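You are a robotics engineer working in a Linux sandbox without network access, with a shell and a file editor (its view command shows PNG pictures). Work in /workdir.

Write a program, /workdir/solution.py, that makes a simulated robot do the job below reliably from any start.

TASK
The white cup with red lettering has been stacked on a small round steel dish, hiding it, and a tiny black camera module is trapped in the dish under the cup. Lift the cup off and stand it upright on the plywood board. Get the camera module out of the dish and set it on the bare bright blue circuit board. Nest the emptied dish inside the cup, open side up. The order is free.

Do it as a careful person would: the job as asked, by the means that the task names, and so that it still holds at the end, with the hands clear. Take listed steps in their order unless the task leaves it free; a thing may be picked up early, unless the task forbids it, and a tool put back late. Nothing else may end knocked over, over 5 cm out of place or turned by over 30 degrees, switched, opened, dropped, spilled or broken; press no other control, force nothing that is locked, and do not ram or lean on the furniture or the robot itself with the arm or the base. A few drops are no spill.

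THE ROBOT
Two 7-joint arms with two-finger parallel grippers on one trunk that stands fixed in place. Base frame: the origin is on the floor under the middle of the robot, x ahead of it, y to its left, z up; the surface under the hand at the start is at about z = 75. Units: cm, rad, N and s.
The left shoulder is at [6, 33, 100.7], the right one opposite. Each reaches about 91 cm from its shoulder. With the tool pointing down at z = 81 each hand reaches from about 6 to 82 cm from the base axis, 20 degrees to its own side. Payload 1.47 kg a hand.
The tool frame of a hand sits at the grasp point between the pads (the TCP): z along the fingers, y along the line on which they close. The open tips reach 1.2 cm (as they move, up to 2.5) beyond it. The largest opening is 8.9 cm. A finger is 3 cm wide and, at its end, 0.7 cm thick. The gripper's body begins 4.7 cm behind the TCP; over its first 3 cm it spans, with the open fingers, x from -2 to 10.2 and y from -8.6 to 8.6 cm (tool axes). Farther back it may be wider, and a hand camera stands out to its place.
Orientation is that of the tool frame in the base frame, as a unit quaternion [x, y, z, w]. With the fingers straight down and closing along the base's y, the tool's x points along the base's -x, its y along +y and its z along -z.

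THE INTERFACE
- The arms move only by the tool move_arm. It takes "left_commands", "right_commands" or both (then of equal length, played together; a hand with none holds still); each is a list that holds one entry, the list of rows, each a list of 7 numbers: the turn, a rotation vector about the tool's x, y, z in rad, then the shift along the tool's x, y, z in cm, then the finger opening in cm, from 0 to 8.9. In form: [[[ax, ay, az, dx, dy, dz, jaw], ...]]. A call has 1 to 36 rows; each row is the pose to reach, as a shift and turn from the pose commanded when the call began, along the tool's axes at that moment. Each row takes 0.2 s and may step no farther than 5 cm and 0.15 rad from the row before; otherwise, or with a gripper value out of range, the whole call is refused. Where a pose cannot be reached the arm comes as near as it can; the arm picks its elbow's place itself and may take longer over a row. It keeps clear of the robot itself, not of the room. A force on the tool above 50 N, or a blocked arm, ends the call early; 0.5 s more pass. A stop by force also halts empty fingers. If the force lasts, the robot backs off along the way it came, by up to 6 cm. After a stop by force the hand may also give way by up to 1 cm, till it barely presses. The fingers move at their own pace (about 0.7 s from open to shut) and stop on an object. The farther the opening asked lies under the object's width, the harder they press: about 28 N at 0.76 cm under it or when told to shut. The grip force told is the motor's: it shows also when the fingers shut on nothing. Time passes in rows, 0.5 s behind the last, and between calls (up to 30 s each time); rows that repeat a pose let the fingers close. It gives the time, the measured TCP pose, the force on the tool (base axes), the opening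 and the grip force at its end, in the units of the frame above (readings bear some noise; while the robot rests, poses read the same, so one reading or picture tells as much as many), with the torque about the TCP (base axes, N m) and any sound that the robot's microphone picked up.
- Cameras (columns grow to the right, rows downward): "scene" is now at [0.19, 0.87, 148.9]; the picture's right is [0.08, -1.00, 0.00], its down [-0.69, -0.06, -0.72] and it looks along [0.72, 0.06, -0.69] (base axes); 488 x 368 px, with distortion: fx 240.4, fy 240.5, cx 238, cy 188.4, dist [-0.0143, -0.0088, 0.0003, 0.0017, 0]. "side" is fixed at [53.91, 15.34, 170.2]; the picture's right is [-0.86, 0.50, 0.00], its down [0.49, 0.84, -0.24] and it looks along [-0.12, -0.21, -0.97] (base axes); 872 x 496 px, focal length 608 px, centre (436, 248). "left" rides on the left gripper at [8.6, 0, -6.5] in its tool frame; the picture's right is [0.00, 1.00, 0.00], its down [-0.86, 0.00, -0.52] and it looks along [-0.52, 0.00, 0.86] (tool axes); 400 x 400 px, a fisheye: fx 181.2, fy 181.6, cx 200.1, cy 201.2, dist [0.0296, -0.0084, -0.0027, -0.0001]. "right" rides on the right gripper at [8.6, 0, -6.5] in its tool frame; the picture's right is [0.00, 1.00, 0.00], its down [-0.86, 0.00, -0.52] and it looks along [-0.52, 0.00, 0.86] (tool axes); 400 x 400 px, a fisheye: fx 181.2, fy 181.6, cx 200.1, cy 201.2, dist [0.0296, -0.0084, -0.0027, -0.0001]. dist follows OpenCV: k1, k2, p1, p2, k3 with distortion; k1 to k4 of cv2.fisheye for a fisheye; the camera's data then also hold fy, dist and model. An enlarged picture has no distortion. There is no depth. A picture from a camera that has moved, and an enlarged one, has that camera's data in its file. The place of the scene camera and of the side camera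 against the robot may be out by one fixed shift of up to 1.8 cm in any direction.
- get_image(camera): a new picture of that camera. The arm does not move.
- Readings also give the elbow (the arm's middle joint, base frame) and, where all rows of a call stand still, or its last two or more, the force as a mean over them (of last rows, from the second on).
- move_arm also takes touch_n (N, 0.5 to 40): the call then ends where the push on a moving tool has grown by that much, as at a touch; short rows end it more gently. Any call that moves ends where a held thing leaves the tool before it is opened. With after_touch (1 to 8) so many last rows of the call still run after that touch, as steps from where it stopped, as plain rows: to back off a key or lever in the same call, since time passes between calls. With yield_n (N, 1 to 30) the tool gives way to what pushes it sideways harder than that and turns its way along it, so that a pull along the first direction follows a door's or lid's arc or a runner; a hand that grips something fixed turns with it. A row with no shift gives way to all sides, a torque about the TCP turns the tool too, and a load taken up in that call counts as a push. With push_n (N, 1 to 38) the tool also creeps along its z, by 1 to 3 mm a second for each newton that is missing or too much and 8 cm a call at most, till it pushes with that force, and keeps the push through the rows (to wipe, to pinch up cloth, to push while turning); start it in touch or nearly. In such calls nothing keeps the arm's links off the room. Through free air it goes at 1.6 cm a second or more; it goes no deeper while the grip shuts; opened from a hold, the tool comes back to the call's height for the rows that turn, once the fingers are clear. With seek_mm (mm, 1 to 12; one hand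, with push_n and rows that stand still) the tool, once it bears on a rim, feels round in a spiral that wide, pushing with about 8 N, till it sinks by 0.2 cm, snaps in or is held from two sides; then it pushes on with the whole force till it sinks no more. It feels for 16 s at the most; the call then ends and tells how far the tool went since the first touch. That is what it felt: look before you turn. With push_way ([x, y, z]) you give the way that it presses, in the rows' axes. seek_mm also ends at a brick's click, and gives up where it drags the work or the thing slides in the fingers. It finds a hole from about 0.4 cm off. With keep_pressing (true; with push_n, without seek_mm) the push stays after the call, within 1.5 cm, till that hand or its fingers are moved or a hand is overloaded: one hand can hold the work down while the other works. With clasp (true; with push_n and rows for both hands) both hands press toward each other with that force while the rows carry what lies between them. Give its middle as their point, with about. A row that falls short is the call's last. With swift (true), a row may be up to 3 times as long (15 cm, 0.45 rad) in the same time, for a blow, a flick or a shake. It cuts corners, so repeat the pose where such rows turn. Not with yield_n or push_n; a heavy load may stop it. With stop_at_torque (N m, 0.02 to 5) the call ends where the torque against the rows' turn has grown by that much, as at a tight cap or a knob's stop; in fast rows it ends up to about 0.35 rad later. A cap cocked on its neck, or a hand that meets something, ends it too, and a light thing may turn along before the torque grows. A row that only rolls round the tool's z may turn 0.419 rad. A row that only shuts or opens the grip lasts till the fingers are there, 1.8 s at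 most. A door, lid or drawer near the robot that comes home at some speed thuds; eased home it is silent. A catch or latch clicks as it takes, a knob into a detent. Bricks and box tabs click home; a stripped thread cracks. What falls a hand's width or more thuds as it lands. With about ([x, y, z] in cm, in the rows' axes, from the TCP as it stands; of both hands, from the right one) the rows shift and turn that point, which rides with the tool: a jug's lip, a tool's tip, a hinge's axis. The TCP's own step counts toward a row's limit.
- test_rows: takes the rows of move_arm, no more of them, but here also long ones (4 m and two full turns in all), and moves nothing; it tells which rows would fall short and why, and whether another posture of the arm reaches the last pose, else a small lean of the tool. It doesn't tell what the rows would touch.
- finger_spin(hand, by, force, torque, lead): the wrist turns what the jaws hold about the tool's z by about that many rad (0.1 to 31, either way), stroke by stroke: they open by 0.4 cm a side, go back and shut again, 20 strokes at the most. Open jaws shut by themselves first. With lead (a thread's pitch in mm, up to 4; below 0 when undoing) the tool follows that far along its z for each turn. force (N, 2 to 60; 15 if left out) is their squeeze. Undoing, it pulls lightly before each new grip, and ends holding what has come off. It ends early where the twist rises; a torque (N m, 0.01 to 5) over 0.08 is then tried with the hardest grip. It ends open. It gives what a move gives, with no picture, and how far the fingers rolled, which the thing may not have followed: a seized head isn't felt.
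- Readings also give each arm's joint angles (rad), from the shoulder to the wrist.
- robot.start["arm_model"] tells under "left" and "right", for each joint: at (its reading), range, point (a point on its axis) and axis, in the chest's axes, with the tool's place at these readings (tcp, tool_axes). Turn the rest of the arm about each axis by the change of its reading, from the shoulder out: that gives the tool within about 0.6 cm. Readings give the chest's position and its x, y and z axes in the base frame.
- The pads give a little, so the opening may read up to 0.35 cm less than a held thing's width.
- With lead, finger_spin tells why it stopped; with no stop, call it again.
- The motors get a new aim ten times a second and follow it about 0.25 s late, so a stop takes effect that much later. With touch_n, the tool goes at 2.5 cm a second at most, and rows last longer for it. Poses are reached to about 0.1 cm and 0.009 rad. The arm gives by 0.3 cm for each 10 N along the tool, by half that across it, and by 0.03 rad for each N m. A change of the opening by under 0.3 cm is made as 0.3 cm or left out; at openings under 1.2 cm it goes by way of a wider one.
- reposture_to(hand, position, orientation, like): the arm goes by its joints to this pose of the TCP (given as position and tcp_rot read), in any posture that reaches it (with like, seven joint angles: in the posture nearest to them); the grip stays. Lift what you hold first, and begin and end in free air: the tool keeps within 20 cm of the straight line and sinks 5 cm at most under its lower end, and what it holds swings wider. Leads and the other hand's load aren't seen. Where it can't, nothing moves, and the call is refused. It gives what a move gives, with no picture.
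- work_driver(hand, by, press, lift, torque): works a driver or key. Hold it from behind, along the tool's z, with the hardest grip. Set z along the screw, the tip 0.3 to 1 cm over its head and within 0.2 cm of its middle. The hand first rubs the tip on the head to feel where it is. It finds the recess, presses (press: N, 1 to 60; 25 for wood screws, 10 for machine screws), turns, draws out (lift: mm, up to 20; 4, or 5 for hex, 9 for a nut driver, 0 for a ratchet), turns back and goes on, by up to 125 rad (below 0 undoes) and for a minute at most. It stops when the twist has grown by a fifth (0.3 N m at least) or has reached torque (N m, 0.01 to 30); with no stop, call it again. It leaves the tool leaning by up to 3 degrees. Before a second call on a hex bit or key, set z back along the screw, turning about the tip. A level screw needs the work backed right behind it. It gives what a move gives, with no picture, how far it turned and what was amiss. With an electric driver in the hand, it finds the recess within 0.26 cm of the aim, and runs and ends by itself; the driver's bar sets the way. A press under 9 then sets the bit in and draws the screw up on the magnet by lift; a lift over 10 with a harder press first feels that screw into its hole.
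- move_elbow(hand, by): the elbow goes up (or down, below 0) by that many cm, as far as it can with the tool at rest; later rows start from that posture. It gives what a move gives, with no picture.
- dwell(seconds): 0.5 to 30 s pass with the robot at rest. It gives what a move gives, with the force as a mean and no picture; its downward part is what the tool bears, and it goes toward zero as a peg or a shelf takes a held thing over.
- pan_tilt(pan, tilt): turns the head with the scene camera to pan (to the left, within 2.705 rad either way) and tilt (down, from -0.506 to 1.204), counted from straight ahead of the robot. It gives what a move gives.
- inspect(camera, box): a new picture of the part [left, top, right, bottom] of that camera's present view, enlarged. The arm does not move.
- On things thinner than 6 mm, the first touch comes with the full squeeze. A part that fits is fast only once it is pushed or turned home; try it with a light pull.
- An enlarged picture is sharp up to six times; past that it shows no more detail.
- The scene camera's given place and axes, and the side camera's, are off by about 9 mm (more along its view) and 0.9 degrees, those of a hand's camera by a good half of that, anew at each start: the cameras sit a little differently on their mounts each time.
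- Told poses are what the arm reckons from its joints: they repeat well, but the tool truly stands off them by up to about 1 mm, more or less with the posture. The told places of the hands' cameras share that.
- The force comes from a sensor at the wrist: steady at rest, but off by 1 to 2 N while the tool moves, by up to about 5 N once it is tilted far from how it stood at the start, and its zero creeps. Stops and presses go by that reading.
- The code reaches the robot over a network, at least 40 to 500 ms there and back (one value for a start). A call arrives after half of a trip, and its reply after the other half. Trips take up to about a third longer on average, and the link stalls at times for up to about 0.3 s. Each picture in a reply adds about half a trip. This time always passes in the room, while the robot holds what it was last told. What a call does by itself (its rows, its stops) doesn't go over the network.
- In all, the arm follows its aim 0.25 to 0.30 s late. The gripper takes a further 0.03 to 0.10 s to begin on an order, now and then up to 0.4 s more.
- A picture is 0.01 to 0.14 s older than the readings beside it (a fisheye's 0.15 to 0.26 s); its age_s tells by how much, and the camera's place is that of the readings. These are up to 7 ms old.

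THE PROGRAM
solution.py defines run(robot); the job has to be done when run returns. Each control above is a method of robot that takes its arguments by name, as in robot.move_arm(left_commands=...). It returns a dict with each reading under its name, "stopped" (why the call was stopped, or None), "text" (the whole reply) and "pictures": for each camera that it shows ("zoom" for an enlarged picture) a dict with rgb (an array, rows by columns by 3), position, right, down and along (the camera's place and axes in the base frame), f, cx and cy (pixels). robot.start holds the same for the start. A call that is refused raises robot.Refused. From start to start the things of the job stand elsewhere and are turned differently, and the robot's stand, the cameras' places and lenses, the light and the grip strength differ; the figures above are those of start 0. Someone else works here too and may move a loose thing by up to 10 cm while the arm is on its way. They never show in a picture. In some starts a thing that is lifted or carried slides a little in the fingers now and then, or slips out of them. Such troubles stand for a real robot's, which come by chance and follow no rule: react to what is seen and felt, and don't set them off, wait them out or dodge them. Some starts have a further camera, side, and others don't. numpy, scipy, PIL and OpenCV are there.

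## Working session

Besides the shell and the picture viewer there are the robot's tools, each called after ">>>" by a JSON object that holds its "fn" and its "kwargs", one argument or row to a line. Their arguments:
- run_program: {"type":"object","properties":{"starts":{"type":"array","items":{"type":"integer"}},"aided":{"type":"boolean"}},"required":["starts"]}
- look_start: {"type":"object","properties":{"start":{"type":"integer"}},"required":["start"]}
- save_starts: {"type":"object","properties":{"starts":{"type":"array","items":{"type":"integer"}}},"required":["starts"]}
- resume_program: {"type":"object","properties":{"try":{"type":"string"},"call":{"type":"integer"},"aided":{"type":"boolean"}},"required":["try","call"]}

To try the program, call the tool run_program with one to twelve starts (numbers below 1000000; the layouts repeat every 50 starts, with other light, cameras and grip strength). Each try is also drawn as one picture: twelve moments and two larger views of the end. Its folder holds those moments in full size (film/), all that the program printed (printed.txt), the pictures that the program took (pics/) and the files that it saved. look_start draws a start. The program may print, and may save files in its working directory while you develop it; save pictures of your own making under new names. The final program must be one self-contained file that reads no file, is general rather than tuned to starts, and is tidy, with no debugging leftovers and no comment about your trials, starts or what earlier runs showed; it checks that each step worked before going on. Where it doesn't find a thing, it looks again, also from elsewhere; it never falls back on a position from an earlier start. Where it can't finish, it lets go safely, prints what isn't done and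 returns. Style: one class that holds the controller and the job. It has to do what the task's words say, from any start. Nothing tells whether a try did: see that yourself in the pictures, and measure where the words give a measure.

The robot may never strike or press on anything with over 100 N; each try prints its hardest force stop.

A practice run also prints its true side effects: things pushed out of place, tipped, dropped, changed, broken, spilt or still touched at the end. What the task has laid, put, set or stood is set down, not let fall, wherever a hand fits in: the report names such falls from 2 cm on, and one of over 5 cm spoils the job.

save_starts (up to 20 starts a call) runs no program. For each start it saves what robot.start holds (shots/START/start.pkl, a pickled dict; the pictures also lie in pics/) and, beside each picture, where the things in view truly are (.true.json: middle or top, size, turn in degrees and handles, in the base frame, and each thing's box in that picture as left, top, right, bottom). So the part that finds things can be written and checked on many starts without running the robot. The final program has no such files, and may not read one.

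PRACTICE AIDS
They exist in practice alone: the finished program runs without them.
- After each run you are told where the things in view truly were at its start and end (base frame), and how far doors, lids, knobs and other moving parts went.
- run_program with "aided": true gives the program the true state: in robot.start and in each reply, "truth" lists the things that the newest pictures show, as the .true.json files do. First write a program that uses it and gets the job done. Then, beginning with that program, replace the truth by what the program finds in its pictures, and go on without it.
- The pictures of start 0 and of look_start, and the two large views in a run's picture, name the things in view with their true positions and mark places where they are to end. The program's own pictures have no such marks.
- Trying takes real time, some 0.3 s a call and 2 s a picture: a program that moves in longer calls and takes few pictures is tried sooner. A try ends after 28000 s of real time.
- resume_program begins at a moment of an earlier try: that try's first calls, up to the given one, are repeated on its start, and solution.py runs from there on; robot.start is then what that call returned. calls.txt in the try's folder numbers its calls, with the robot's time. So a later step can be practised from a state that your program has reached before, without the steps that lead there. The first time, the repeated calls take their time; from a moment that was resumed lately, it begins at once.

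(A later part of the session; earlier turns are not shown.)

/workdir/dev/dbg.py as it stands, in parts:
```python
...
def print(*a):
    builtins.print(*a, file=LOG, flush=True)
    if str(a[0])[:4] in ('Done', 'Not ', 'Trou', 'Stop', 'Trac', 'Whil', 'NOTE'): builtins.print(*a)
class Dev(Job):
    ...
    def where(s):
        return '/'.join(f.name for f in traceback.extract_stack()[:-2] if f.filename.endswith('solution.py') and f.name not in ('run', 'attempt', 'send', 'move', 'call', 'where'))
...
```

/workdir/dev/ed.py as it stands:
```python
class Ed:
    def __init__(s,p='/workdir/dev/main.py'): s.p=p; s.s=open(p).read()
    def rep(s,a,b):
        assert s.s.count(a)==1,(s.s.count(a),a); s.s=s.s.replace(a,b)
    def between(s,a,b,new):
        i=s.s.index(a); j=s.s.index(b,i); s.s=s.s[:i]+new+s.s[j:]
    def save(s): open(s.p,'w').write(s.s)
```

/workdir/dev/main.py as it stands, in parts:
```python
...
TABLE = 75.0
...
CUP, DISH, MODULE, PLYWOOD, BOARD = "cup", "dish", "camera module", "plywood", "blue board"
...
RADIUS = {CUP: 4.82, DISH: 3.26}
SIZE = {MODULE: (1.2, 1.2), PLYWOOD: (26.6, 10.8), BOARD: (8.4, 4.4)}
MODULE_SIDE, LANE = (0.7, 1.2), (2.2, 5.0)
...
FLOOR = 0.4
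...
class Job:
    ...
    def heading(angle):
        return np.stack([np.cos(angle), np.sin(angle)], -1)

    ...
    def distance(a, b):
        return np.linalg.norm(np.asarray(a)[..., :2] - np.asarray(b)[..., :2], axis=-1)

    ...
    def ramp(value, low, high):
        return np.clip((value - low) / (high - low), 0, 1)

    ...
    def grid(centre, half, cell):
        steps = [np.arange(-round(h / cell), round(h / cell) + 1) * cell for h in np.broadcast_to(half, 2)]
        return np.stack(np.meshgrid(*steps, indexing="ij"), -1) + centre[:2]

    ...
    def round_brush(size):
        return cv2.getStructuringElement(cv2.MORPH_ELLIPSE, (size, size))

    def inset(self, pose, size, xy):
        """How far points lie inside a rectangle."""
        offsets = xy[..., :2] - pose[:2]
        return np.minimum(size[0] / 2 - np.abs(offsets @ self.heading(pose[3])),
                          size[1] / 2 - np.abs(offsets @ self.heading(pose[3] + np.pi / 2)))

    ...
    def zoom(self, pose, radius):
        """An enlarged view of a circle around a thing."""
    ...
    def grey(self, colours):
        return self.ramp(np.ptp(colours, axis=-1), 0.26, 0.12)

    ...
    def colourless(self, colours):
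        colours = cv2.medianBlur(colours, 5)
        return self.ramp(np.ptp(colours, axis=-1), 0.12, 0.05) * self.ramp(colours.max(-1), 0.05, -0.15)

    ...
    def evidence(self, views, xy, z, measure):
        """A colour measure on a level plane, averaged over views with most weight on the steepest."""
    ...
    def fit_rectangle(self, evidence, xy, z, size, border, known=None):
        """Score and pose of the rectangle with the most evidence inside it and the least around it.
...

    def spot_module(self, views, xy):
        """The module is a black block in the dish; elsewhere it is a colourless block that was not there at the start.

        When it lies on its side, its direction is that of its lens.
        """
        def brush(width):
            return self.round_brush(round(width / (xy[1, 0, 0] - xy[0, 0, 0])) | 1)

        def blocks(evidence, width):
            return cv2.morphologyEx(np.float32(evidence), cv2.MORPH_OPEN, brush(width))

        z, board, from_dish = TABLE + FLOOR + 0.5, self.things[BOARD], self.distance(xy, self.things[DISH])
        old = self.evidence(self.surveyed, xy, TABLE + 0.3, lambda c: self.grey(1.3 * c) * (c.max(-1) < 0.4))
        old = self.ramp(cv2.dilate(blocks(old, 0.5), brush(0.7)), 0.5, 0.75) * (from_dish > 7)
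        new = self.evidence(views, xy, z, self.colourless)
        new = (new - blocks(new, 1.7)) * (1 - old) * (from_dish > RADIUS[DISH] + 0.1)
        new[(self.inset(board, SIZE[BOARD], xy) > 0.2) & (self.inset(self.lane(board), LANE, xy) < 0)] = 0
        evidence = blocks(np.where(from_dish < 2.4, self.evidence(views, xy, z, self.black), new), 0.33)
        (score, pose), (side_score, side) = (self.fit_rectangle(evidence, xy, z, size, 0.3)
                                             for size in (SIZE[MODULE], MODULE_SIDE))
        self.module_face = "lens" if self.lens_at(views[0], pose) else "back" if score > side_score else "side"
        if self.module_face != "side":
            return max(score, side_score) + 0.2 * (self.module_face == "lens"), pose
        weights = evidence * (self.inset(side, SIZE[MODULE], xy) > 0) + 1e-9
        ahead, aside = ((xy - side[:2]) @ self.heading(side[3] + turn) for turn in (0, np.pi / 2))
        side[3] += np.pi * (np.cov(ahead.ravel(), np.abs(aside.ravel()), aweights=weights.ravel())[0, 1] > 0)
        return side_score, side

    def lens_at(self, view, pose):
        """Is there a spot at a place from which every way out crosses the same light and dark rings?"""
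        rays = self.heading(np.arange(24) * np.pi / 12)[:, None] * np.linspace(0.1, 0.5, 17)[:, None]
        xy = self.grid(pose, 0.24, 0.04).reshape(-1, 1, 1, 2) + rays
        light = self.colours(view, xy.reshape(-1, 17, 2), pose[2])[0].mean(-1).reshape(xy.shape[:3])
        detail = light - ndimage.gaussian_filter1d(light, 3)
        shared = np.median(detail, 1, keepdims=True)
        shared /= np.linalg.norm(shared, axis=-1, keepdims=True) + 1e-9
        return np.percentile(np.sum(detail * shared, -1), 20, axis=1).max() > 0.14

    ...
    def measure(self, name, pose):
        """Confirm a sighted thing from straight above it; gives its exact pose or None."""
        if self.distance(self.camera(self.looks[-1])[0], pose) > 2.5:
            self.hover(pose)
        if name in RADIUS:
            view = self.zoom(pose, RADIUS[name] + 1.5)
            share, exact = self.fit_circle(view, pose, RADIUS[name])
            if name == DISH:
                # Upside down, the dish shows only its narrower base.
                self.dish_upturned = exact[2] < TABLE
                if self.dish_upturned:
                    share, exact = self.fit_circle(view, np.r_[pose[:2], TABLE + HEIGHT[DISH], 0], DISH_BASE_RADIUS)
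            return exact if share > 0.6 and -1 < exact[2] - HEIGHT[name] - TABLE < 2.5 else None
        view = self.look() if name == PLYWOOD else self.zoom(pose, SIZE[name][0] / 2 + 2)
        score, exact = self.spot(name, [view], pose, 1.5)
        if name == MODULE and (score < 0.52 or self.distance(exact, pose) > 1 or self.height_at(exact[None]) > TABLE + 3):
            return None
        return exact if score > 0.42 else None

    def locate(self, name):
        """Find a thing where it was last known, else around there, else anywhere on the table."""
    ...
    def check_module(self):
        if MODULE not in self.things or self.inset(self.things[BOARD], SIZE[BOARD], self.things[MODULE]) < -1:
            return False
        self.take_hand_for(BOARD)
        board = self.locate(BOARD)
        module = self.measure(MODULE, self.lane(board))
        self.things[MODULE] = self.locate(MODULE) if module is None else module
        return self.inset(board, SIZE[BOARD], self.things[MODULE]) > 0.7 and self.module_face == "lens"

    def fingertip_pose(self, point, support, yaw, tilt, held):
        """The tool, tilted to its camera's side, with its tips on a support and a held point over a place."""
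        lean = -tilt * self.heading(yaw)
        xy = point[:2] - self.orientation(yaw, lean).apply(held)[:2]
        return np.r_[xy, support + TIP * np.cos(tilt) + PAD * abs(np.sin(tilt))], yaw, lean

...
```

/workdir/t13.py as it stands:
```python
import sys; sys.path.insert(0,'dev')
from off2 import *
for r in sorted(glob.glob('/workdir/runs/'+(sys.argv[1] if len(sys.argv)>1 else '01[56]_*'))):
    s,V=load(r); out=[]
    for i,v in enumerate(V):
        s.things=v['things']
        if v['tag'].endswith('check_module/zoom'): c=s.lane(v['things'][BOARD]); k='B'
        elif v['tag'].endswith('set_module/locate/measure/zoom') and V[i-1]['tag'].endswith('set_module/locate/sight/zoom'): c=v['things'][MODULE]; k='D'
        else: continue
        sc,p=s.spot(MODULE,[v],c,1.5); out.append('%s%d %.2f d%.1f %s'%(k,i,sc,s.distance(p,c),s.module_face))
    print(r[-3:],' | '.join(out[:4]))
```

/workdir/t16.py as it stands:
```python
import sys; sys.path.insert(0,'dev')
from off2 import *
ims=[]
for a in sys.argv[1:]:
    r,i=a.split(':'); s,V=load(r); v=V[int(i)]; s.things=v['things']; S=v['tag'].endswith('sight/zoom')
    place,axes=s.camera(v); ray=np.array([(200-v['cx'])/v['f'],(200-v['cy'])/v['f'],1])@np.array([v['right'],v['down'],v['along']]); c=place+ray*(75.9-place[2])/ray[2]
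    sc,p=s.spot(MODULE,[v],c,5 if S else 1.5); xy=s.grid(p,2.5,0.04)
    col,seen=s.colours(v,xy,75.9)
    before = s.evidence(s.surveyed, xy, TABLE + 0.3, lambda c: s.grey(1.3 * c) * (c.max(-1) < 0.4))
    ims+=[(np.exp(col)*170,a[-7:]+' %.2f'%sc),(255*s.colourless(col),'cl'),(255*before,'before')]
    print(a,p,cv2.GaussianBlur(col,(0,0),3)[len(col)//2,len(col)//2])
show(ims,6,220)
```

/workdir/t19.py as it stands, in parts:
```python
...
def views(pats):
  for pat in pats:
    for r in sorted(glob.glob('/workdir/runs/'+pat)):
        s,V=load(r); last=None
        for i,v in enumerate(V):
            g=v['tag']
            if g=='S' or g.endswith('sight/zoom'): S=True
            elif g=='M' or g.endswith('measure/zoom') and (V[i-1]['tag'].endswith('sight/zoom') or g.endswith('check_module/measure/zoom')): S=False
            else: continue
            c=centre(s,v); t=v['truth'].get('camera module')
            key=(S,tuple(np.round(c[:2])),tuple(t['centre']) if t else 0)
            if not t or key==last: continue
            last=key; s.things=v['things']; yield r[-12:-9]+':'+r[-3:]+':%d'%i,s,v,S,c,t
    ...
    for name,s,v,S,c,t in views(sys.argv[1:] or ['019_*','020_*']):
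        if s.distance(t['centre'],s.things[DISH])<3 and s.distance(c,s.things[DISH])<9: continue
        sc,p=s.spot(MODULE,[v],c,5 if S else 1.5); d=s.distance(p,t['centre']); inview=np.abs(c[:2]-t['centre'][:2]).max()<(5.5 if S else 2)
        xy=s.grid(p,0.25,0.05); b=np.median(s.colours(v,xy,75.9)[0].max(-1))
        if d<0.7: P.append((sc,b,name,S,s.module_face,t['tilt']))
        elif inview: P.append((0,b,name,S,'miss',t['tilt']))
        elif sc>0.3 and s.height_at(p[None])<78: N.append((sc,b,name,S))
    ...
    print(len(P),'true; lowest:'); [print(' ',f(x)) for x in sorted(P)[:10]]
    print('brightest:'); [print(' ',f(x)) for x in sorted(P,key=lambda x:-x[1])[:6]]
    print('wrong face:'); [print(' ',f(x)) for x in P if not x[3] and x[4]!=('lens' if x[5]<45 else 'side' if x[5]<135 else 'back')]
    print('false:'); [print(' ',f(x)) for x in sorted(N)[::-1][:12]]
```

```bash
cd /workdir && for r in 739 720 734; do echo == $r; grep -n "check_module" runs/022_start$r/log.txt | head -7 | cut -c1-170; grep -n "SPOT.*camera module\|Trouble" runs/022_start$r/log.txt | sed -n 3,14p | cut -c1-150; done
```

```text
== 739
80:81 t=149.7 job/check_module/locate/sight/hover/travel r [69.78, -13.15, 95.0] q=0.2,0.1,-0.9 e=-27 F=[-0.5, -0.1, -0.1] op=2.2 
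81:82 t=150.9 job/check_module/locate/sight/hover/travel/settle r [69.69, -13.24, 95.05] q=0.3,0.1,-0.8 e=-27 F=[-0.3, -0.1, 0.0] op=2.2 
82:   SPOT job/check_module/locate/sight blue board 0.57 [73.1  -5.16 75.3   4.45] #25
83:   SPOT job/check_module/locate/measure blue board 0.63 [73.1  -5.33 75.3   4.45] #26
84:   SPOT job/check_module/measure camera module 0.50 [73.03 -5.87 75.9   1.2 ] #27
85:   SPOT job/check_module/locate/sight camera module 0.60 [73.06 -5.93 75.9   1.1 ] #28
86:   SPOT job/check_module/locate/measure camera module 0.50 [73.03 -5.85 75.9   1.2 ] #29
84:   SPOT job/check_module/measure camera module 0.50 [73.03 -5.87 75.9   1.2 ] #27
85:   SPOT job/check_module/locate/sight camera module 0.60 [73.06 -5.93 75.9   1.1 ] #28
86:   SPOT job/check_module/locate/measure camera module 0.50 [73.03 -5.85 75.9   1.2 ] #29
88:   SPOT job/check_module/locate/sight camera module 0.00 [ 75.41 -12.31  75.9    3.14] #30
90:   SPOT job/check_module/locate/sight camera module 0.45 [73.86  8.9  75.9   4.87] #31
92:   SPOT job/check_module/locate/measure camera module 0.57 [73.76  8.98 75.9   4.56] #32
100:   SPOT job/set_module/locate/sight camera module 0.52 [73.81  9.09 75.9   4.45] #35
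101:   SPOT job/set_module/locate/measure camera module 0.55 [73.79  9.11 75.9   4.5 ] #36
110:Trouble: the fingers missed the camera module.
116:   SPOT job/set_module/locate/sight camera module 0.52 [73.84  9.11 75.9   1.31] #39
117:   SPOT job/set_module/locate/measure camera module 0.57 [73.82  9.17 75.9   4.5 ] #40
127:Trouble: the fingers missed the camera module.
== 720
81:82 t=156.7 job/check_module/locate/sight/hover/travel l [77.21, 4.94, 94.98] q=0.2,0.2,0.1 e=27 F=[-0.5, 0.6, -0.4] op=2.2 
82:   SPOT job/check_module/locate/sight blue board 0.52 [81.43  3.38 75.3   6.23] #27
83:   SPOT job/check_module/locate/measure blue board 0.60 [81.32  3.21 75.3   6.23] #28
84:   SPOT job/check_module/measure camera module 0.43 [81.43  3.16 75.9   0.73] #29
85:   SPOT job/check_module/locate/sight camera module 0.38 [81.42  3.19 75.9   0.79] #30
86:   SPOT job/check_module/locate/measure camera module 0.40 [81.4   3.16 75.9   0.73] #31
87:88 t=161.3 job/check_module/locate/sight/hover/travel l [80.61, 6.79, 94.92] q=0.2,0.2,0.1 e=26 F=[-0.4, 0.4, -0.8] op=2.2 
84:   SPOT job/check_module/measure camera module 0.43 [81.43  3.16 75.9   0.73] #29
85:   SPOT job/check_module/locate/sight camera module 0.38 [81.42  3.19 75.9   0.79] #30
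86:   SPOT job/check_module/locate/measure camera module 0.40 [81.4   3.16 75.9   0.73] #31
88:   SPOT job/check_module/locate/sight camera module 0.05 [90.48 -3.19 75.9   3.93] #32
90:   SPOT job/check_module/locate/sight camera module 0.40 [82.83 17.74 75.9   3.14] #33
92:   SPOT job/check_module/locate/measure camera module 0.55 [81.28 19.01 75.9   1.05] #34
94:   SPOT job/check_module/locate/sight camera module 0.00 [67.87  1.93 75.9   3.14] #35
96:   SPOT job/check_module/locate/sight camera module 0.09 [76.18 -7.44 75.9   1.62] #36
98:   SPOT job/check_module/locate/sight camera module 0.32 [86.24 -7.63 75.9   2.57] #37
100:   SPOT job/check_module/locate/sight camera module 0.39 [84.15 14.13 75.9   4.4 ] #38
102:   SPOT job/check_module/locate/measure camera module 0.44 [84.12 14.05 75.9   4.71] #39
104:   SPOT job/check_module/locate/sight camera module 0.06 [75.84 18.04 75.9   0.79] #40
== 734
81:82 t=152.8 job/check_module/locate/sight/hover/travel l [72.86, 5.35, 94.93] q=0.5,-0.1,-0.1 e=23 F=[0.0, -0.2, 0.0] op=2.2 
82:   SPOT job/check_module/locate/sight blue board 0.55 [79.02  2.92 75.3   6.13] #27
83:   SPOT job/check_module/locate/measure blue board 0.63 [78.96  2.76 75.3   6.13] #28
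84:   SPOT job/check_module/measure camera module 0.49 [79.15  2.56 75.9   0.73] #29
85:   SPOT job/check_module/locate/sight camera module 0.52 [79.24  2.56 75.9   0.79] #30
86:   SPOT job/check_module/locate/measure camera module 0.48 [79.14  2.56 75.9   0.73] #31
87:88 t=157.8 job/check_module/locate/sight/hover/travel l [80.2, 5.78, 95.05] q=0.4,-0.1,-0.1 e=23 F=[0.0, -0.1, 0.3] op=2.2 
84:   SPOT job/check_module/measure camera module 0.49 [79.15  2.56 75.9   0.73] #29
85:   SPOT job/check_module/locate/sight camera module 0.52 [79.24  2.56 75.9   0.79] #30
86:   SPOT job/check_module/locate/measure camera module 0.48 [79.14  2.56 75.9   0.73] #31
90:   SPOT job/check_module/locate/sight camera module 0.00 [81.86 -3.99 75.9   3.14] #32
92:   SPOT job/check_module/locate/sight camera module 0.42 [78.83 14.03 75.9   4.4 ] #33
94:   SPOT job/check_module/locate/measure camera module 0.52 [78.78 14.14 75.9   1.41] #34
99:   SPOT job/set_module/locate/sight camera module 0.52 [77.9  14.19 75.9   1.68] #37
100:   SPOT job/set_module/locate/measure camera module 0.55 [78.78 14.14 75.9   1.41] #38
111:Trouble: the fingers missed the camera module.
117:   SPOT job/set_module/locate/sight camera module 0.56 [78.84 14.14 75.9   4.82] #41
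118:   SPOT job/set_module/locate/measure camera module 0.52 [78.78 14.14 75.9   1.41] #42
120:   SPOT job/set_module/locate/sight camera module 0.00 [81.18  7.54 75.9   3.14] #43
```

```bash
cd /workdir && sed -i "s/ims+=\[(np.exp(col)\*170,a\[-7:\]+' %.2f'%sc)/ims+=[(np.exp(col)*170,a[-7:]+' %.2f %s'%(sc,s.module_face))/" t16.py && python t16.py 022_start739:27 022_start720:29 022_start734:29 022_start739:32 022_start734:34 022_start720:34 022_start830:29 022_start824:29
```

```text
022_start739:27 [73.02 -5.86 75.9   1.15] [-0.73 -0.76 -0.81]
022_start720:29 [81.42  3.17 75.9   0.73] [-0.51 -0.54 -0.58]
022_start734:29 [79.15  2.56 75.9   0.73] [-0.62 -0.64 -0.69]
022_start739:32 [73.78  8.97 75.9   4.56] [-0.7  -0.7  -0.68]
022_start734:34 [78.82 14.13 75.9   1.41] [-0.65 -0.66 -0.65]
022_start720:34 [81.38 18.84 75.9   3.09] [-0.21 -0.19 -0.27]
022_start830:29 [83.31 -5.59 75.9   0.73] [-0.61 -0.64 -0.66]
022_start824:29 [27.4  28.42 75.9   2.15] [-0.23 -0.22 -0.26]
```

View /workdir/view/a.png

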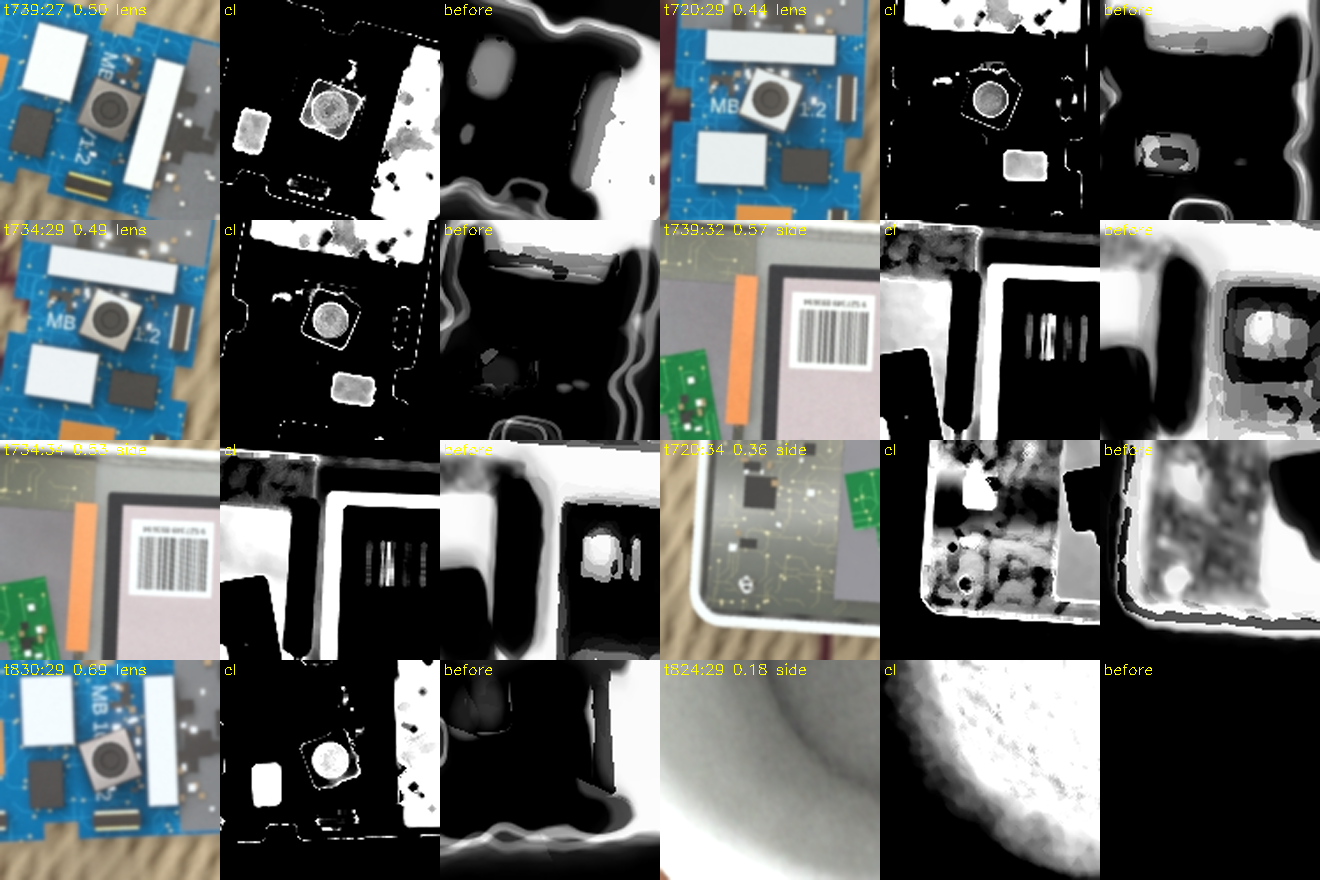

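```bash
cd /workdir && cat > e_g.py <<'E'
import sys; sys.path.insert(0,'dev')
from ed import Ed
e=Ed()
e.rep('max(score, side_score) + 0.2 * (self.module_face == "lens")','max(score, side_score) + 0.5 * (self.module_face == "lens")')
e.rep("score < 0.52 or","score < 0.65 or")
e.rep("self.ramp(np.ptp(colours, axis=-1), 0.12, 0.05)","self.ramp(np.ptp(colours, axis=-1), 0.13, 0.07)")
e.between("        board = self.locate(BOARD)\n        module = self.measure","    def fingertip_pose",
'''        board = self.locate(BOARD)
        lane = self.lane(board)
        bare = self.evidence([self.zoom(lane, 4)], self.grid(lane, 0.9, 0.05), lane[2] + 0.6, self.blue)
        if ndimage.uniform_filter(bare, 15)[7:-7, 7:-7].min() < 0.15:
            self.things[MODULE] = lane
            return self.measure(MODULE, lane) is None or self.module_face == "lens"
        return self.inset(board, SIZE[BOARD], self.locate(MODULE)) > 0.7 and self.module_face == "lens"

''')
e.save()
s=open('t19.py').read()
s=s.replace("""            if not t or key==last: continue""","""            if not t and s.things is not None and r[-12:-9] in ('022',): t=dict(centre=list(V[-1]['things'][BOARD][:3]),tilt=0)
            if not t or key==last: continue""").replace("d<0.7","d<(0.7 if name[:3]!='022' else 1.2)")
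open('t19.py','w').write(s)
E
python e_g.py; (python t19.py '019_*' > /tmp/o1 & python t19.py '020_*' '021_*' '022_start7[23]*' > /tmp/o2; wait); cat /tmp/o1 /tmp/o2
```

```text
188 true; lowest:
  0.00 b-0.78 019:809:25 S miss 180
  0.00 b-0.66 019:809:24 S miss 180
  0.00 b-0.63 019:809:26 S miss 180
  0.36 b-0.53 019:801:44 S side 179
  0.39 b-0.89 019:813:29 S side 0
  0.41 b-0.68 019:809:50 S side 180
  0.44 b-0.42 019:809:27 M back 180
  0.48 b-0.63 019:837:54 S side 180
  0.50 b-0.69 019:837:34 S side 90
  0.57 b-0.61 019:837:41 S back 180
brightest:
  0.92 b-0.26 019:809:62 M back 180
  0.92 b-0.26 019:809:37 M back 180
  0.91 b-0.26 019:809:57 M back 180
  0.92 b-0.27 019:809:47 M back 180
  0.92 b-0.27 019:809:52 M back 180
  0.91 b-0.27 019:809:42 M back 180
wrong face:
  0.76 b-0.85 019:801:27 M side 172
  0.81 b-0.62 019:801:32 M side 179
  0.79 b-0.62 019:801:37 M side 179
  0.83 b-0.62 019:801:42 M side 179
  0.83 b-0.63 019:801:47 M side 179
  0.84 b-0.63 019:801:52 M side 179
  0.84 b-0.62 019:801:57 M side 179
  0.82 b-0.62 019:801:62 M side 179
false:
  0.31 b-0.52 019:801:29 S 
186 true; lowest:
  0.20 b-0.82 022:734:104 S side 0
  0.29 b-0.80 020:813:49 S side 0
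  0.38 b-0.62 020:826:40 S side 90
  0.50 b-0.48 020:809:62 S side 90
  0.53 b-0.54 020:813:58 S side 90
  0.54 b-0.79 022:734:46 S side 0
  0.54 b-0.78 022:734:72 S side 0
  0.55 b-0.60 021:813:53 S side 90
  0.59 b-0.60 021:813:78 S side 90
  0.60 b-0.61 020:826:34 S side 90
brightest:
  1.24 b-0.37 021:809:26 S lens 90
  0.84 b-0.38 020:809:26 S back 180
  0.76 b-0.42 021:813:26 S side 180
  0.79 b-0.44 021:809:27 M side 90
  0.74 b-0.46 020:809:59 M side 90
  0.95 b-0.47 021:809:54 S lens 0
wrong face:
  0.75 b-0.66 021:813:32 M side 179
  0.75 b-0.66 021:813:36 M side 179
false:
  1.43 b-0.98 022:734:22 M 
  1.23 b-1.04 022:734:21 S 
  0.91 b-0.50 022:720:37 S 
  0.90 b-0.47 022:720:73 S 
  0.85 b-0.54 022:720:82 M 
  0.79 b-0.26 022:720:45 S 
  0.75 b-0.41 022:720:81 S 
  0.73 b-0.53 022:739:83 S 
  0.73 b-0.47 022:739:95 S 
  0.72 b-0.48 022:739:91 S 
  0.71 b-0.42 022:739:99 S 
  0.71 b-0.33 022:739:87 S 
```

```bash
cd /workdir && python t16.py 019_start809:27 019_start809:25 022_start720:82 022_start720:37 022_start720:45 022_start739:83 021_start813:32 021_start809:26
```

```text
019_start809:27 [41.29 -7.1  75.9   1.31] [-0.46 -0.44 -0.42]
019_start809:25 [41.44 -1.15 75.9   3.14] [-0.54 -0.62 -0.59]
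022_start720:82 [86.43 -7.7  75.9   0.05] [-0.73 -0.78 -0.9 ]
022_start720:37 [86.39 -7.66 75.9   1.41] [-0.7  -0.73 -0.83]
022_start720:45 [86.2  -7.29 75.9   0.79] [-0.48 -0.49 -0.55]
022_start739:83 [73.81  9.03 75.9   4.66] [-0.53 -0.52 -0.53]
021_start813:32 [56.5  -2.91 75.9   1.57] [-0.67 -0.68 -0.66]
021_start809:26 [ 62.58 -11.39  75.9    0.79] [-0.54 -0.54 -0.55]
```

View /workdir/view/a.png

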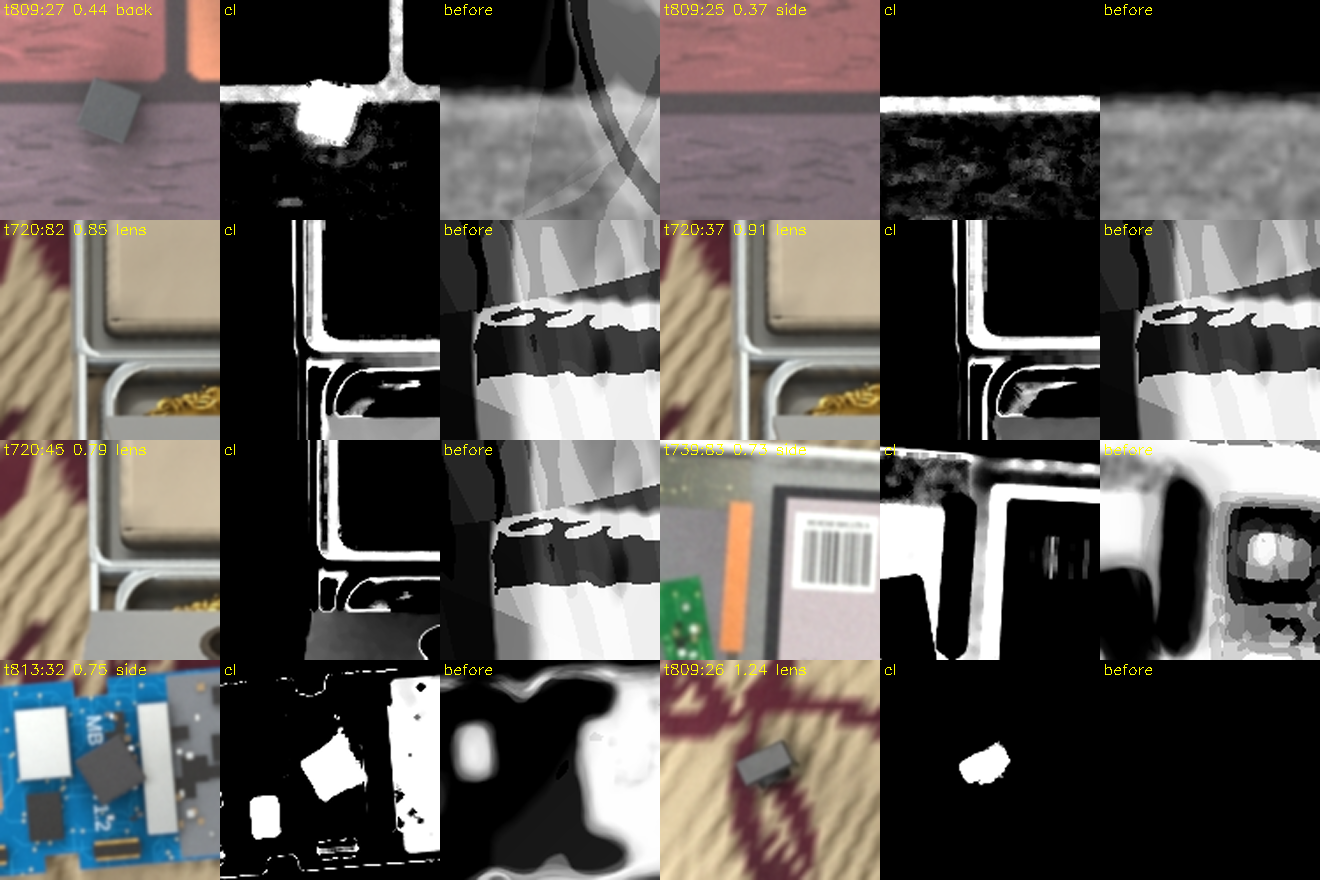

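```bash
cd /workdir && cat > e_h.py <<'E'
import sys; sys.path.insert(0,'dev')
from ed import Ed
e=Ed()
e.between('    def spot_module(self, views, xy):','    def lens_at(',
'''    def new_blocks(self, views, xy, z):
        """Evidence of small blocks: black ones in the dish, elsewhere colourless ones that were not there at the start."""
        cell, board, from_dish = xy[1, 0, 0] - xy[0, 0, 0], self.things[BOARD], self.distance(xy, self.things[DISH])
        evidence = self.evidence(views, xy, z, self.colourless) * (from_dish > RADIUS[DISH] + 0.1)
        evidence[(self.inset(board, SIZE[BOARD], xy) > 0.2) & (self.inset(self.lane(board), LANE, xy) < 0)] = 0
        evidence = np.where(from_dish < 2.4, self.evidence(views, xy, z, self.black), evidence)
        evidence = cv2.morphologyEx(evidence, cv2.MORPH_OPEN, self.round_brush(round(0.42 / cell) | 1))
        old = self.evidence(self.surveyed, xy, TABLE + 0.3, lambda c: self.grey(1.3 * c) * (c.max(-1) < 0.4))
        labels = ndimage.label(evidence > 0.35)[0]
        for label, box in enumerate(ndimage.find_objects(labels), 1):
            blob = labels == label
            if from_dish[blob].min() > 2.4 and (max(blob[box].shape) * cell > 2.2
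                                                or np.mean(old[blob] * (from_dish[blob] > 7)) > 0.75):
                evidence[blob] = 0
        return evidence

    def spot_module(self, views, xy):
        """Also notes which face the module shows; when it lies on its side, its direction is that of its lens."""
        z = TABLE + FLOOR + 0.5
        evidence = self.new_blocks(views, xy, z)
        (score, pose), (side_score, side) = (self.fit_rectangle(evidence, xy, z, size, 0.3)
                                             for size in (SIZE[MODULE], MODULE_SIDE))
        weights = evidence * (self.distance(xy, side) < 1) + 1e-9
        ahead, aside = ((xy - side[:2]) @ self.heading(side[3] + turn) for turn in (0, np.pi / 2))
        spread = np.cov([ahead.ravel(), aside.ravel(), np.abs(aside.ravel())], aweights=weights.ravel())
        self.ratio = spread[0, 0] / spread[1, 1]
        self.module_face = "lens" if self.lens_at(views[0], pose) else "back" if self.ratio > 0.65 else "side"
        side[3] += np.pi * (spread[0, 2] > 0)
        return max(score, side_score) + 0.5 * (self.module_face == "lens"), side if self.module_face == "side" else pose

''')
e.save()
s=open('t19.py').read()
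s=s.replace("P.append((sc,b,name,S,s.module_face,t['tilt']))","P.append((sc,b,name,S,s.module_face,t['tilt'],round(s.ratio,2)))")
s=s.replace("    print('brightest:'); [print(' ',f(x)) for x in sorted(P,key=lambda x:-x[1])[:6]]\n","    print('ratios side',sorted(set(float(x[6]) for x in P if not x[3] and 45<x[5]<135)),'back',sorted(set(float(x[6]) for x in P if not x[3] and x[5]>135)))\n")
s=s.replace("if s.distance(t['centre'],s.things[DISH])<3 and s.distance(c,s.things[DISH])<9: continue","if s.distance(s.things[MODULE],s.things[DISH])<3 and s.distance(c,s.things[DISH])<9: continue")
open('t19.py','w').write(s)
E
python e_h.py; (python t19.py '019_*' > /tmp/o1 & python t19.py '020_*' '021_*' '022_start7[23]*' > /tmp/o2; wait); cat /tmp/o1 /tmp/o2
```

```text
188 true; lowest:
  0.00 b-0.63 019:809:26 S miss 180
  0.00 b-0.60 019:801:26 S miss 172
  0.00 b-0.56 019:801:39 S miss 179
  0.00 b-0.48 019:809:27 M miss 180
  0.33 b-0.53 019:801:44 S side 179 0.46
  0.38 b-0.89 019:813:29 S side 0 0.21
  0.38 b-0.68 019:809:50 S side 180 0.42
  0.46 b-0.63 019:837:54 S side 180 0.26
  0.50 b-0.69 019:837:34 S side 90 0.26
  0.63 b-0.77 019:826:36 S side 90 0.32
187 true; lowest:
  0.00 b-0.76 021:813:53 S miss 90
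  0.00 b-0.59 020:809:62 S miss 90
  0.17 b-0.72 022:734:104 S back 0 1.08
  0.22 b-0.79 020:813:49 S side 0 0.28
  0.27 b-0.56 020:813:61 S back 90 1.26
  0.36 b-0.63 020:826:40 S back 90 1.05
  0.45 b-0.54 020:813:58 S side 90 0.4
  0.50 b-0.84 020:809:42 S side 0 0.21
  0.53 b-0.79 022:734:46 S side 0 0.25
  0.53 b-0.78 022:734:72 S side 0 0.25
ratios side [0.28, 0.3, 0.32, 0.33, 0.34, 0.36, 0.37, 0.39, 0.59] back [0.87, 0.89, 0.9, 0.91, 0.93, 0.94, 0.95, 0.96, 0.97, 0.98, 1.0, 1.01]
wrong face:
false:
  1.16 b-0.74 020:813:39 M 
  1.10 b-0.38 022:720:38 S 
  1.05 b-0.77 022:734:67 S 
  1.05 b-0.77 022:734:41 S 
  1.04 b-0.43 022:734:63 S 
  1.03 b-0.77 022:734:37 S 
  1.03 b-0.77 022:734:99 S 
  1.01 b-0.64 022:734:156 S 
  0.98 b-0.64 022:734:124 S 
  0.79 b-0.60 021:809:58 S 
  0.71 b-0.70 022:734:149 S 
  0.69 b-0.77 020:813:89 S Traceback (most recent call last):
  File "/workdir/t19.py", line 30, in <module>
    print('ratios side',sorted(set(float(x[6]) for x in P if not x[3] and 45<x[5]<135)),'back',sorted(set(float(x[6]) for x in P if not x[3] and x[5]>135)))
                                                                                                      ~~~^^^^^^^^^^^^^^^^^^^^^^^^^^^^^^^^^^^^^^^^^^^^^^^^^
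  File "/workdir/t19.py", line 30, in <genexpr>
    print('ratios side',sorted(set(float(x[6]) for x in P if not x[3] and 45<x[5]<135)),'back',sorted(set(float(x[6]) for x in P if not x[3] and x[5]>135)))
                                                                                                                ~^^^
IndexError: tuple index out of range
```

```bash
cd /workdir && sed -i "s/P.append((0,b,name,S,'miss',t\['tilt'\]))/P.append((0,b,name,S,'miss',t['tilt'],0))/" t19.py && sed -i "s/(255\*before,'before')\]/(255*before,'before')]/" t16.py && python t16.py 020_start813:39 022_start720:38 022_start734:67 022_start734:63 022_start734:156 021_start809:58 022_start734:149 020_start813:89
```

```text
020_start813:39 [77.55 19.07 75.9   0.94] [-0.74 -0.74 -0.75]
022_start720:38 [84.77 19.6  75.9   1.36] [-0.55 -0.55 -0.6 ]
022_start734:67 [77.33 18.92 75.9   1.47] [-0.71 -0.71 -0.76]
022_start734:63 [77.36 19.34 75.9   0.73] [-0.58 -0.57 -0.63]
022_start734:156 [77.41 19.32 75.9   1.31] [-0.63 -0.64 -0.67]
021_start809:58 [55.28  4.98 75.9   6.18] [-0.66 -0.62 -0.6 ]
022_start734:149 [77.15 14.11 75.9   4.56] [-0.85 -0.85 -0.84]
020_start813:89 [55.41  5.21 75.9   6.23] [-0.8  -0.78 -0.78]
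```

View /workdir/view/a.png

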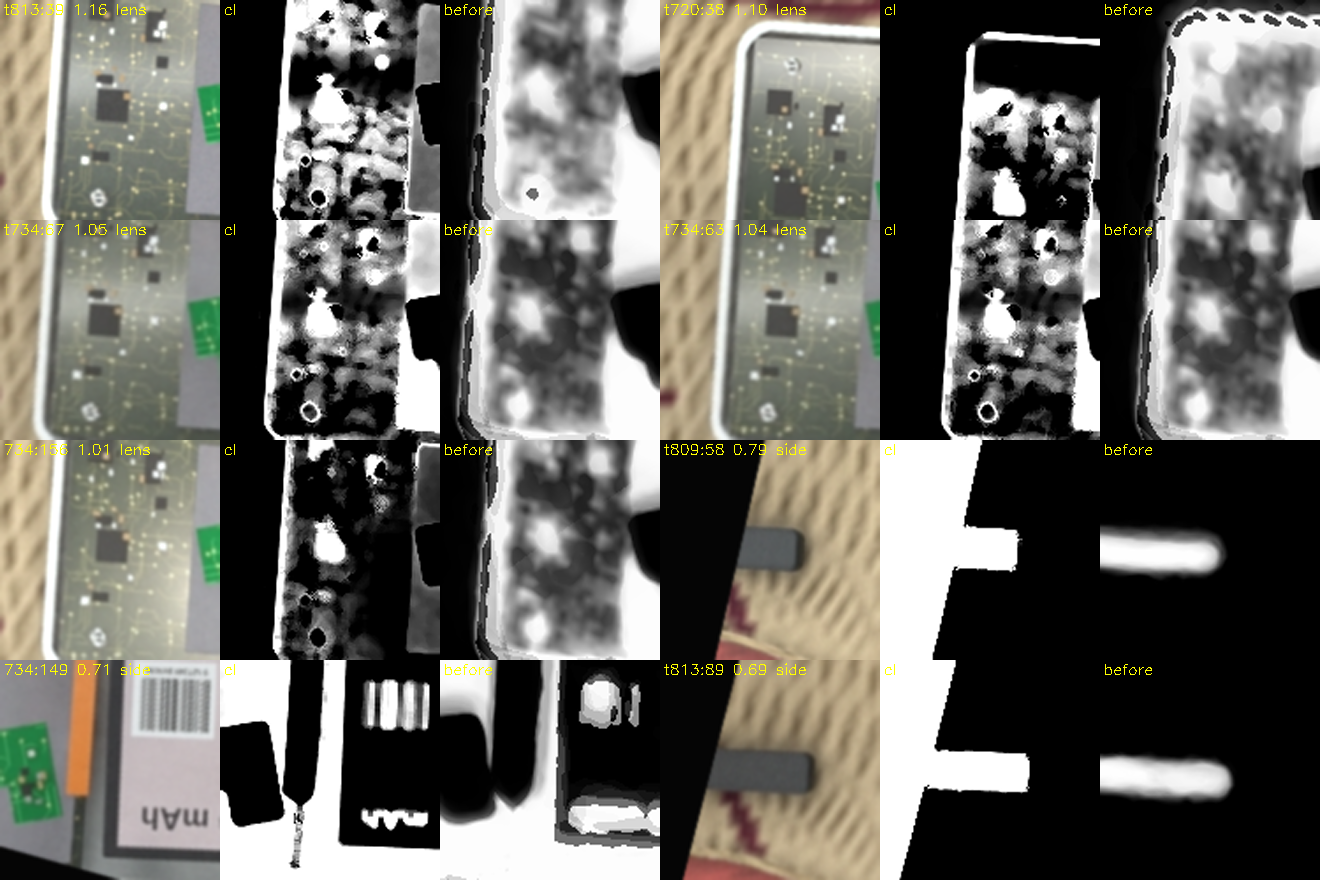

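```bash
cd /workdir && cat > e_i.py <<'E'
import sys; sys.path.insert(0,'dev')
from ed import Ed
e=Ed()
e.between('        evidence = cv2.morphologyEx(evidence, cv2.MORPH_OPEN, self.round_brush(round(0.42','    def spot_module(',
'''        old = self.evidence(self.surveyed, xy, TABLE + 0.3, lambda c: self.grey(1.3 * c) * (c.max(-1) < 0.4))
        old[from_dish < 7] = 0
        blocks = np.zeros_like(evidence)
        for width in (0.6, 0.33):
            opened = cv2.morphologyEx(evidence, cv2.MORPH_OPEN, self.round_brush(round(width / cell) | 1))
            labels = ndimage.label(opened > 0.35)[0]
            for label, box in enumerate(ndimage.find_objects(labels), 1):
                blob = labels == label
                if max(blob[box].shape) * cell < 2.2 and np.percentile(old[blob], 80) < 0.8:
                    blocks[blob] = opened[blob]
        return blocks

''')
e.save()
E
python e_i.py; (python t19.py '019_*' > /tmp/o1 & python t19.py '020_*' '021_*' '022_start7[23]*' > /tmp/o2; wait); cat /tmp/o1 /tmp/o2; python t13.py; python t13.py '022_*'
```

```text
187 true; lowest:
  0.39 b-0.89 019:813:29 S side 0 0.22
  0.40 b-0.68 019:809:50 S side 180 0.41
  0.48 b-0.63 019:837:54 S side 180 0.24
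  0.50 b-0.69 019:837:34 S side 90 0.28
  0.66 b-0.79 019:826:51 S side 90 0.31
  0.67 b-0.70 019:801:26 S side 172 0.36
  0.67 b-0.81 019:826:54 S side 90 0.33
  0.67 b-0.77 019:826:36 S side 90 0.31
  0.67 b-0.77 019:826:56 S side 90 0.28
  0.67 b-0.84 019:826:35 S side 90 0.29
ratios side [0.3, 0.31, 0.33, 0.34] back [0.33, 0.34, 0.38, 0.39, 0.43, 0.45, 0.46, 0.47, 0.94, 0.95, 0.96, 0.97, 0.98, 1.0, 1.03]
wrong face:
  0.79 b-0.85 019:801:27 M side 172 0.33
  0.81 b-0.62 019:801:32 M side 179 0.43
  0.83 b-0.62 019:801:37 M side 179 0.34
  0.84 b-0.62 019:801:42 M side 179 0.38
  0.82 b-0.63 019:801:47 M side 179 0.47
  0.84 b-0.63 019:801:52 M side 179 0.46
  0.84 b-0.62 019:801:57 M side 179 0.45
  0.84 b-0.62 019:801:62 M side 179 0.39
false:
  0.36 b-0.54 019:801:44 S 
  0.31 b-0.52 019:801:29 S 
187 true; lowest:
  0.02 b-0.79 020:813:89 S back 180 0.74
  0.19 b-0.79 022:734:104 S back 0 1.22
  0.29 b-0.80 020:813:49 S side 0 0.16
  0.38 b-0.63 020:826:40 S back 90 1.04
  0.49 b-0.48 020:809:62 S side 90 0.44
  0.52 b-0.54 020:813:58 S side 90 0.43
  0.54 b-0.78 022:734:46 S side 0 0.26
  0.54 b-0.78 022:734:72 S side 0 0.24
  0.59 b-0.61 020:826:34 S side 90 0.28
  0.63 b-0.60 021:813:78 S side 90 0.25
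ratios side [0.25, 0.29, 0.31, 0.33, 0.34, 0.35, 0.36, 0.37, 0.58] back [0.89, 0.9, 0.93, 0.94, 0.96, 0.97, 0.98, 0.99, 1.0, 1.01, 1.17]
wrong face:
false:
  1.14 b-0.77 022:734:99 S 
  1.14 b-0.78 022:734:67 S 
  0.82 b-0.18 022:734:44 S 
  0.80 b-0.26 022:734:70 S 
  0.72 b-0.59 022:734:33 S 
  0.62 b-0.22 020:813:35 M 
  0.62 b-0.75 022:720:81 S 
  0.60 b-0.39 022:734:59 S 
  0.58 b-0.69 022:720:45 S 
  0.58 b-0.16 022:720:33 S 
  0.56 b-0.57 022:734:130 S 
  0.56 b-0.57 022:734:162 S 
154 D23 1.43 d0.1 lens | B28 1.24 d0.3 lens | B46 1.23 d0.3 lens
102 D23 1.43 d0.0 lens | B28 1.25 d0.1 lens | B97 1.25 d0.1 lens
374 D25 1.45 d0.1 lens | B32 1.36 d0.1 lens | B53 1.37 d0.1 lens
704 D25 1.44 d0.1 lens | B30 1.37 d0.1 lens | B63 1.38 d0.1 lens
708 D23 1.43 d0.0 lens | B28 1.35 d0.2 lens | B46 1.34 d0.1 lens
710 D75 1.40 d0.1 lens
720 
730 D23 1.40 d0.0 lens | B30 1.03 d0.4 lens | B53 1.02 d0.4 lens
733 D25 1.41 d0.1 lens | B30 1.32 d0.2 lens | B48 1.32 d0.2 lens
734 
739 D28 1.43 d0.1 lens | B35 0.00 d4.4 back | B60 0.00 d4.4 back
741 D75 1.40 d0.0 lens | B80 1.14 d0.2 lens | B163 1.16 d0.2 lens
747 
102 D22 1.44 d0.1 lens
710 D22 1.41 d0.1 lens
720 D22 1.43 d0.1 lens
734 D22 1.44 d0.1 lens | D38 0.19 d2.1 side | D42 0.19 d2.1 side | D47 0.05 d2.1 back
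739 D22 1.43 d0.1 lens | D36 0.00 d4.4 back | D40 0.00 d4.4 back | D44 0.00 d4.4 back
741 D22 1.40 d0.0 lens
747 D22 1.43 d0.1 lens
822 D22 1.41 d0.1 lens
824 D22 1.43 d0.1 lens
830 D22 1.43 d0.1 lens
833 D22 1.35 d0.0 lens
838 D22 1.44 d0.1 lens
```

```bash
cd /workdir && cat > e_j.py <<'E'
import sys; sys.path.insert(0,'dev')
from ed import Ed
e=Ed()
e.rep('''        self.ratio = spread[0, 0] / spread[1, 1]
        self.module_face = "lens" if self.lens_at(views[0], pose) else "back" if self.ratio > 0.65 else "side"
''','''        square = spread[0, 0] > 0.7 * spread[1, 1]
        self.module_face = "lens" if self.lens_at(views[0], pose) else "back" if square else "side"
''')
e.save()
E
python e_j.py; sed -i 's/,round(s.ratio,2)))/,0))/' t19.py; cat dev/main.py dev/dbg.py > solution.py; cp dev/main.py dev/main_v2.py
```

```text
(no output)
```

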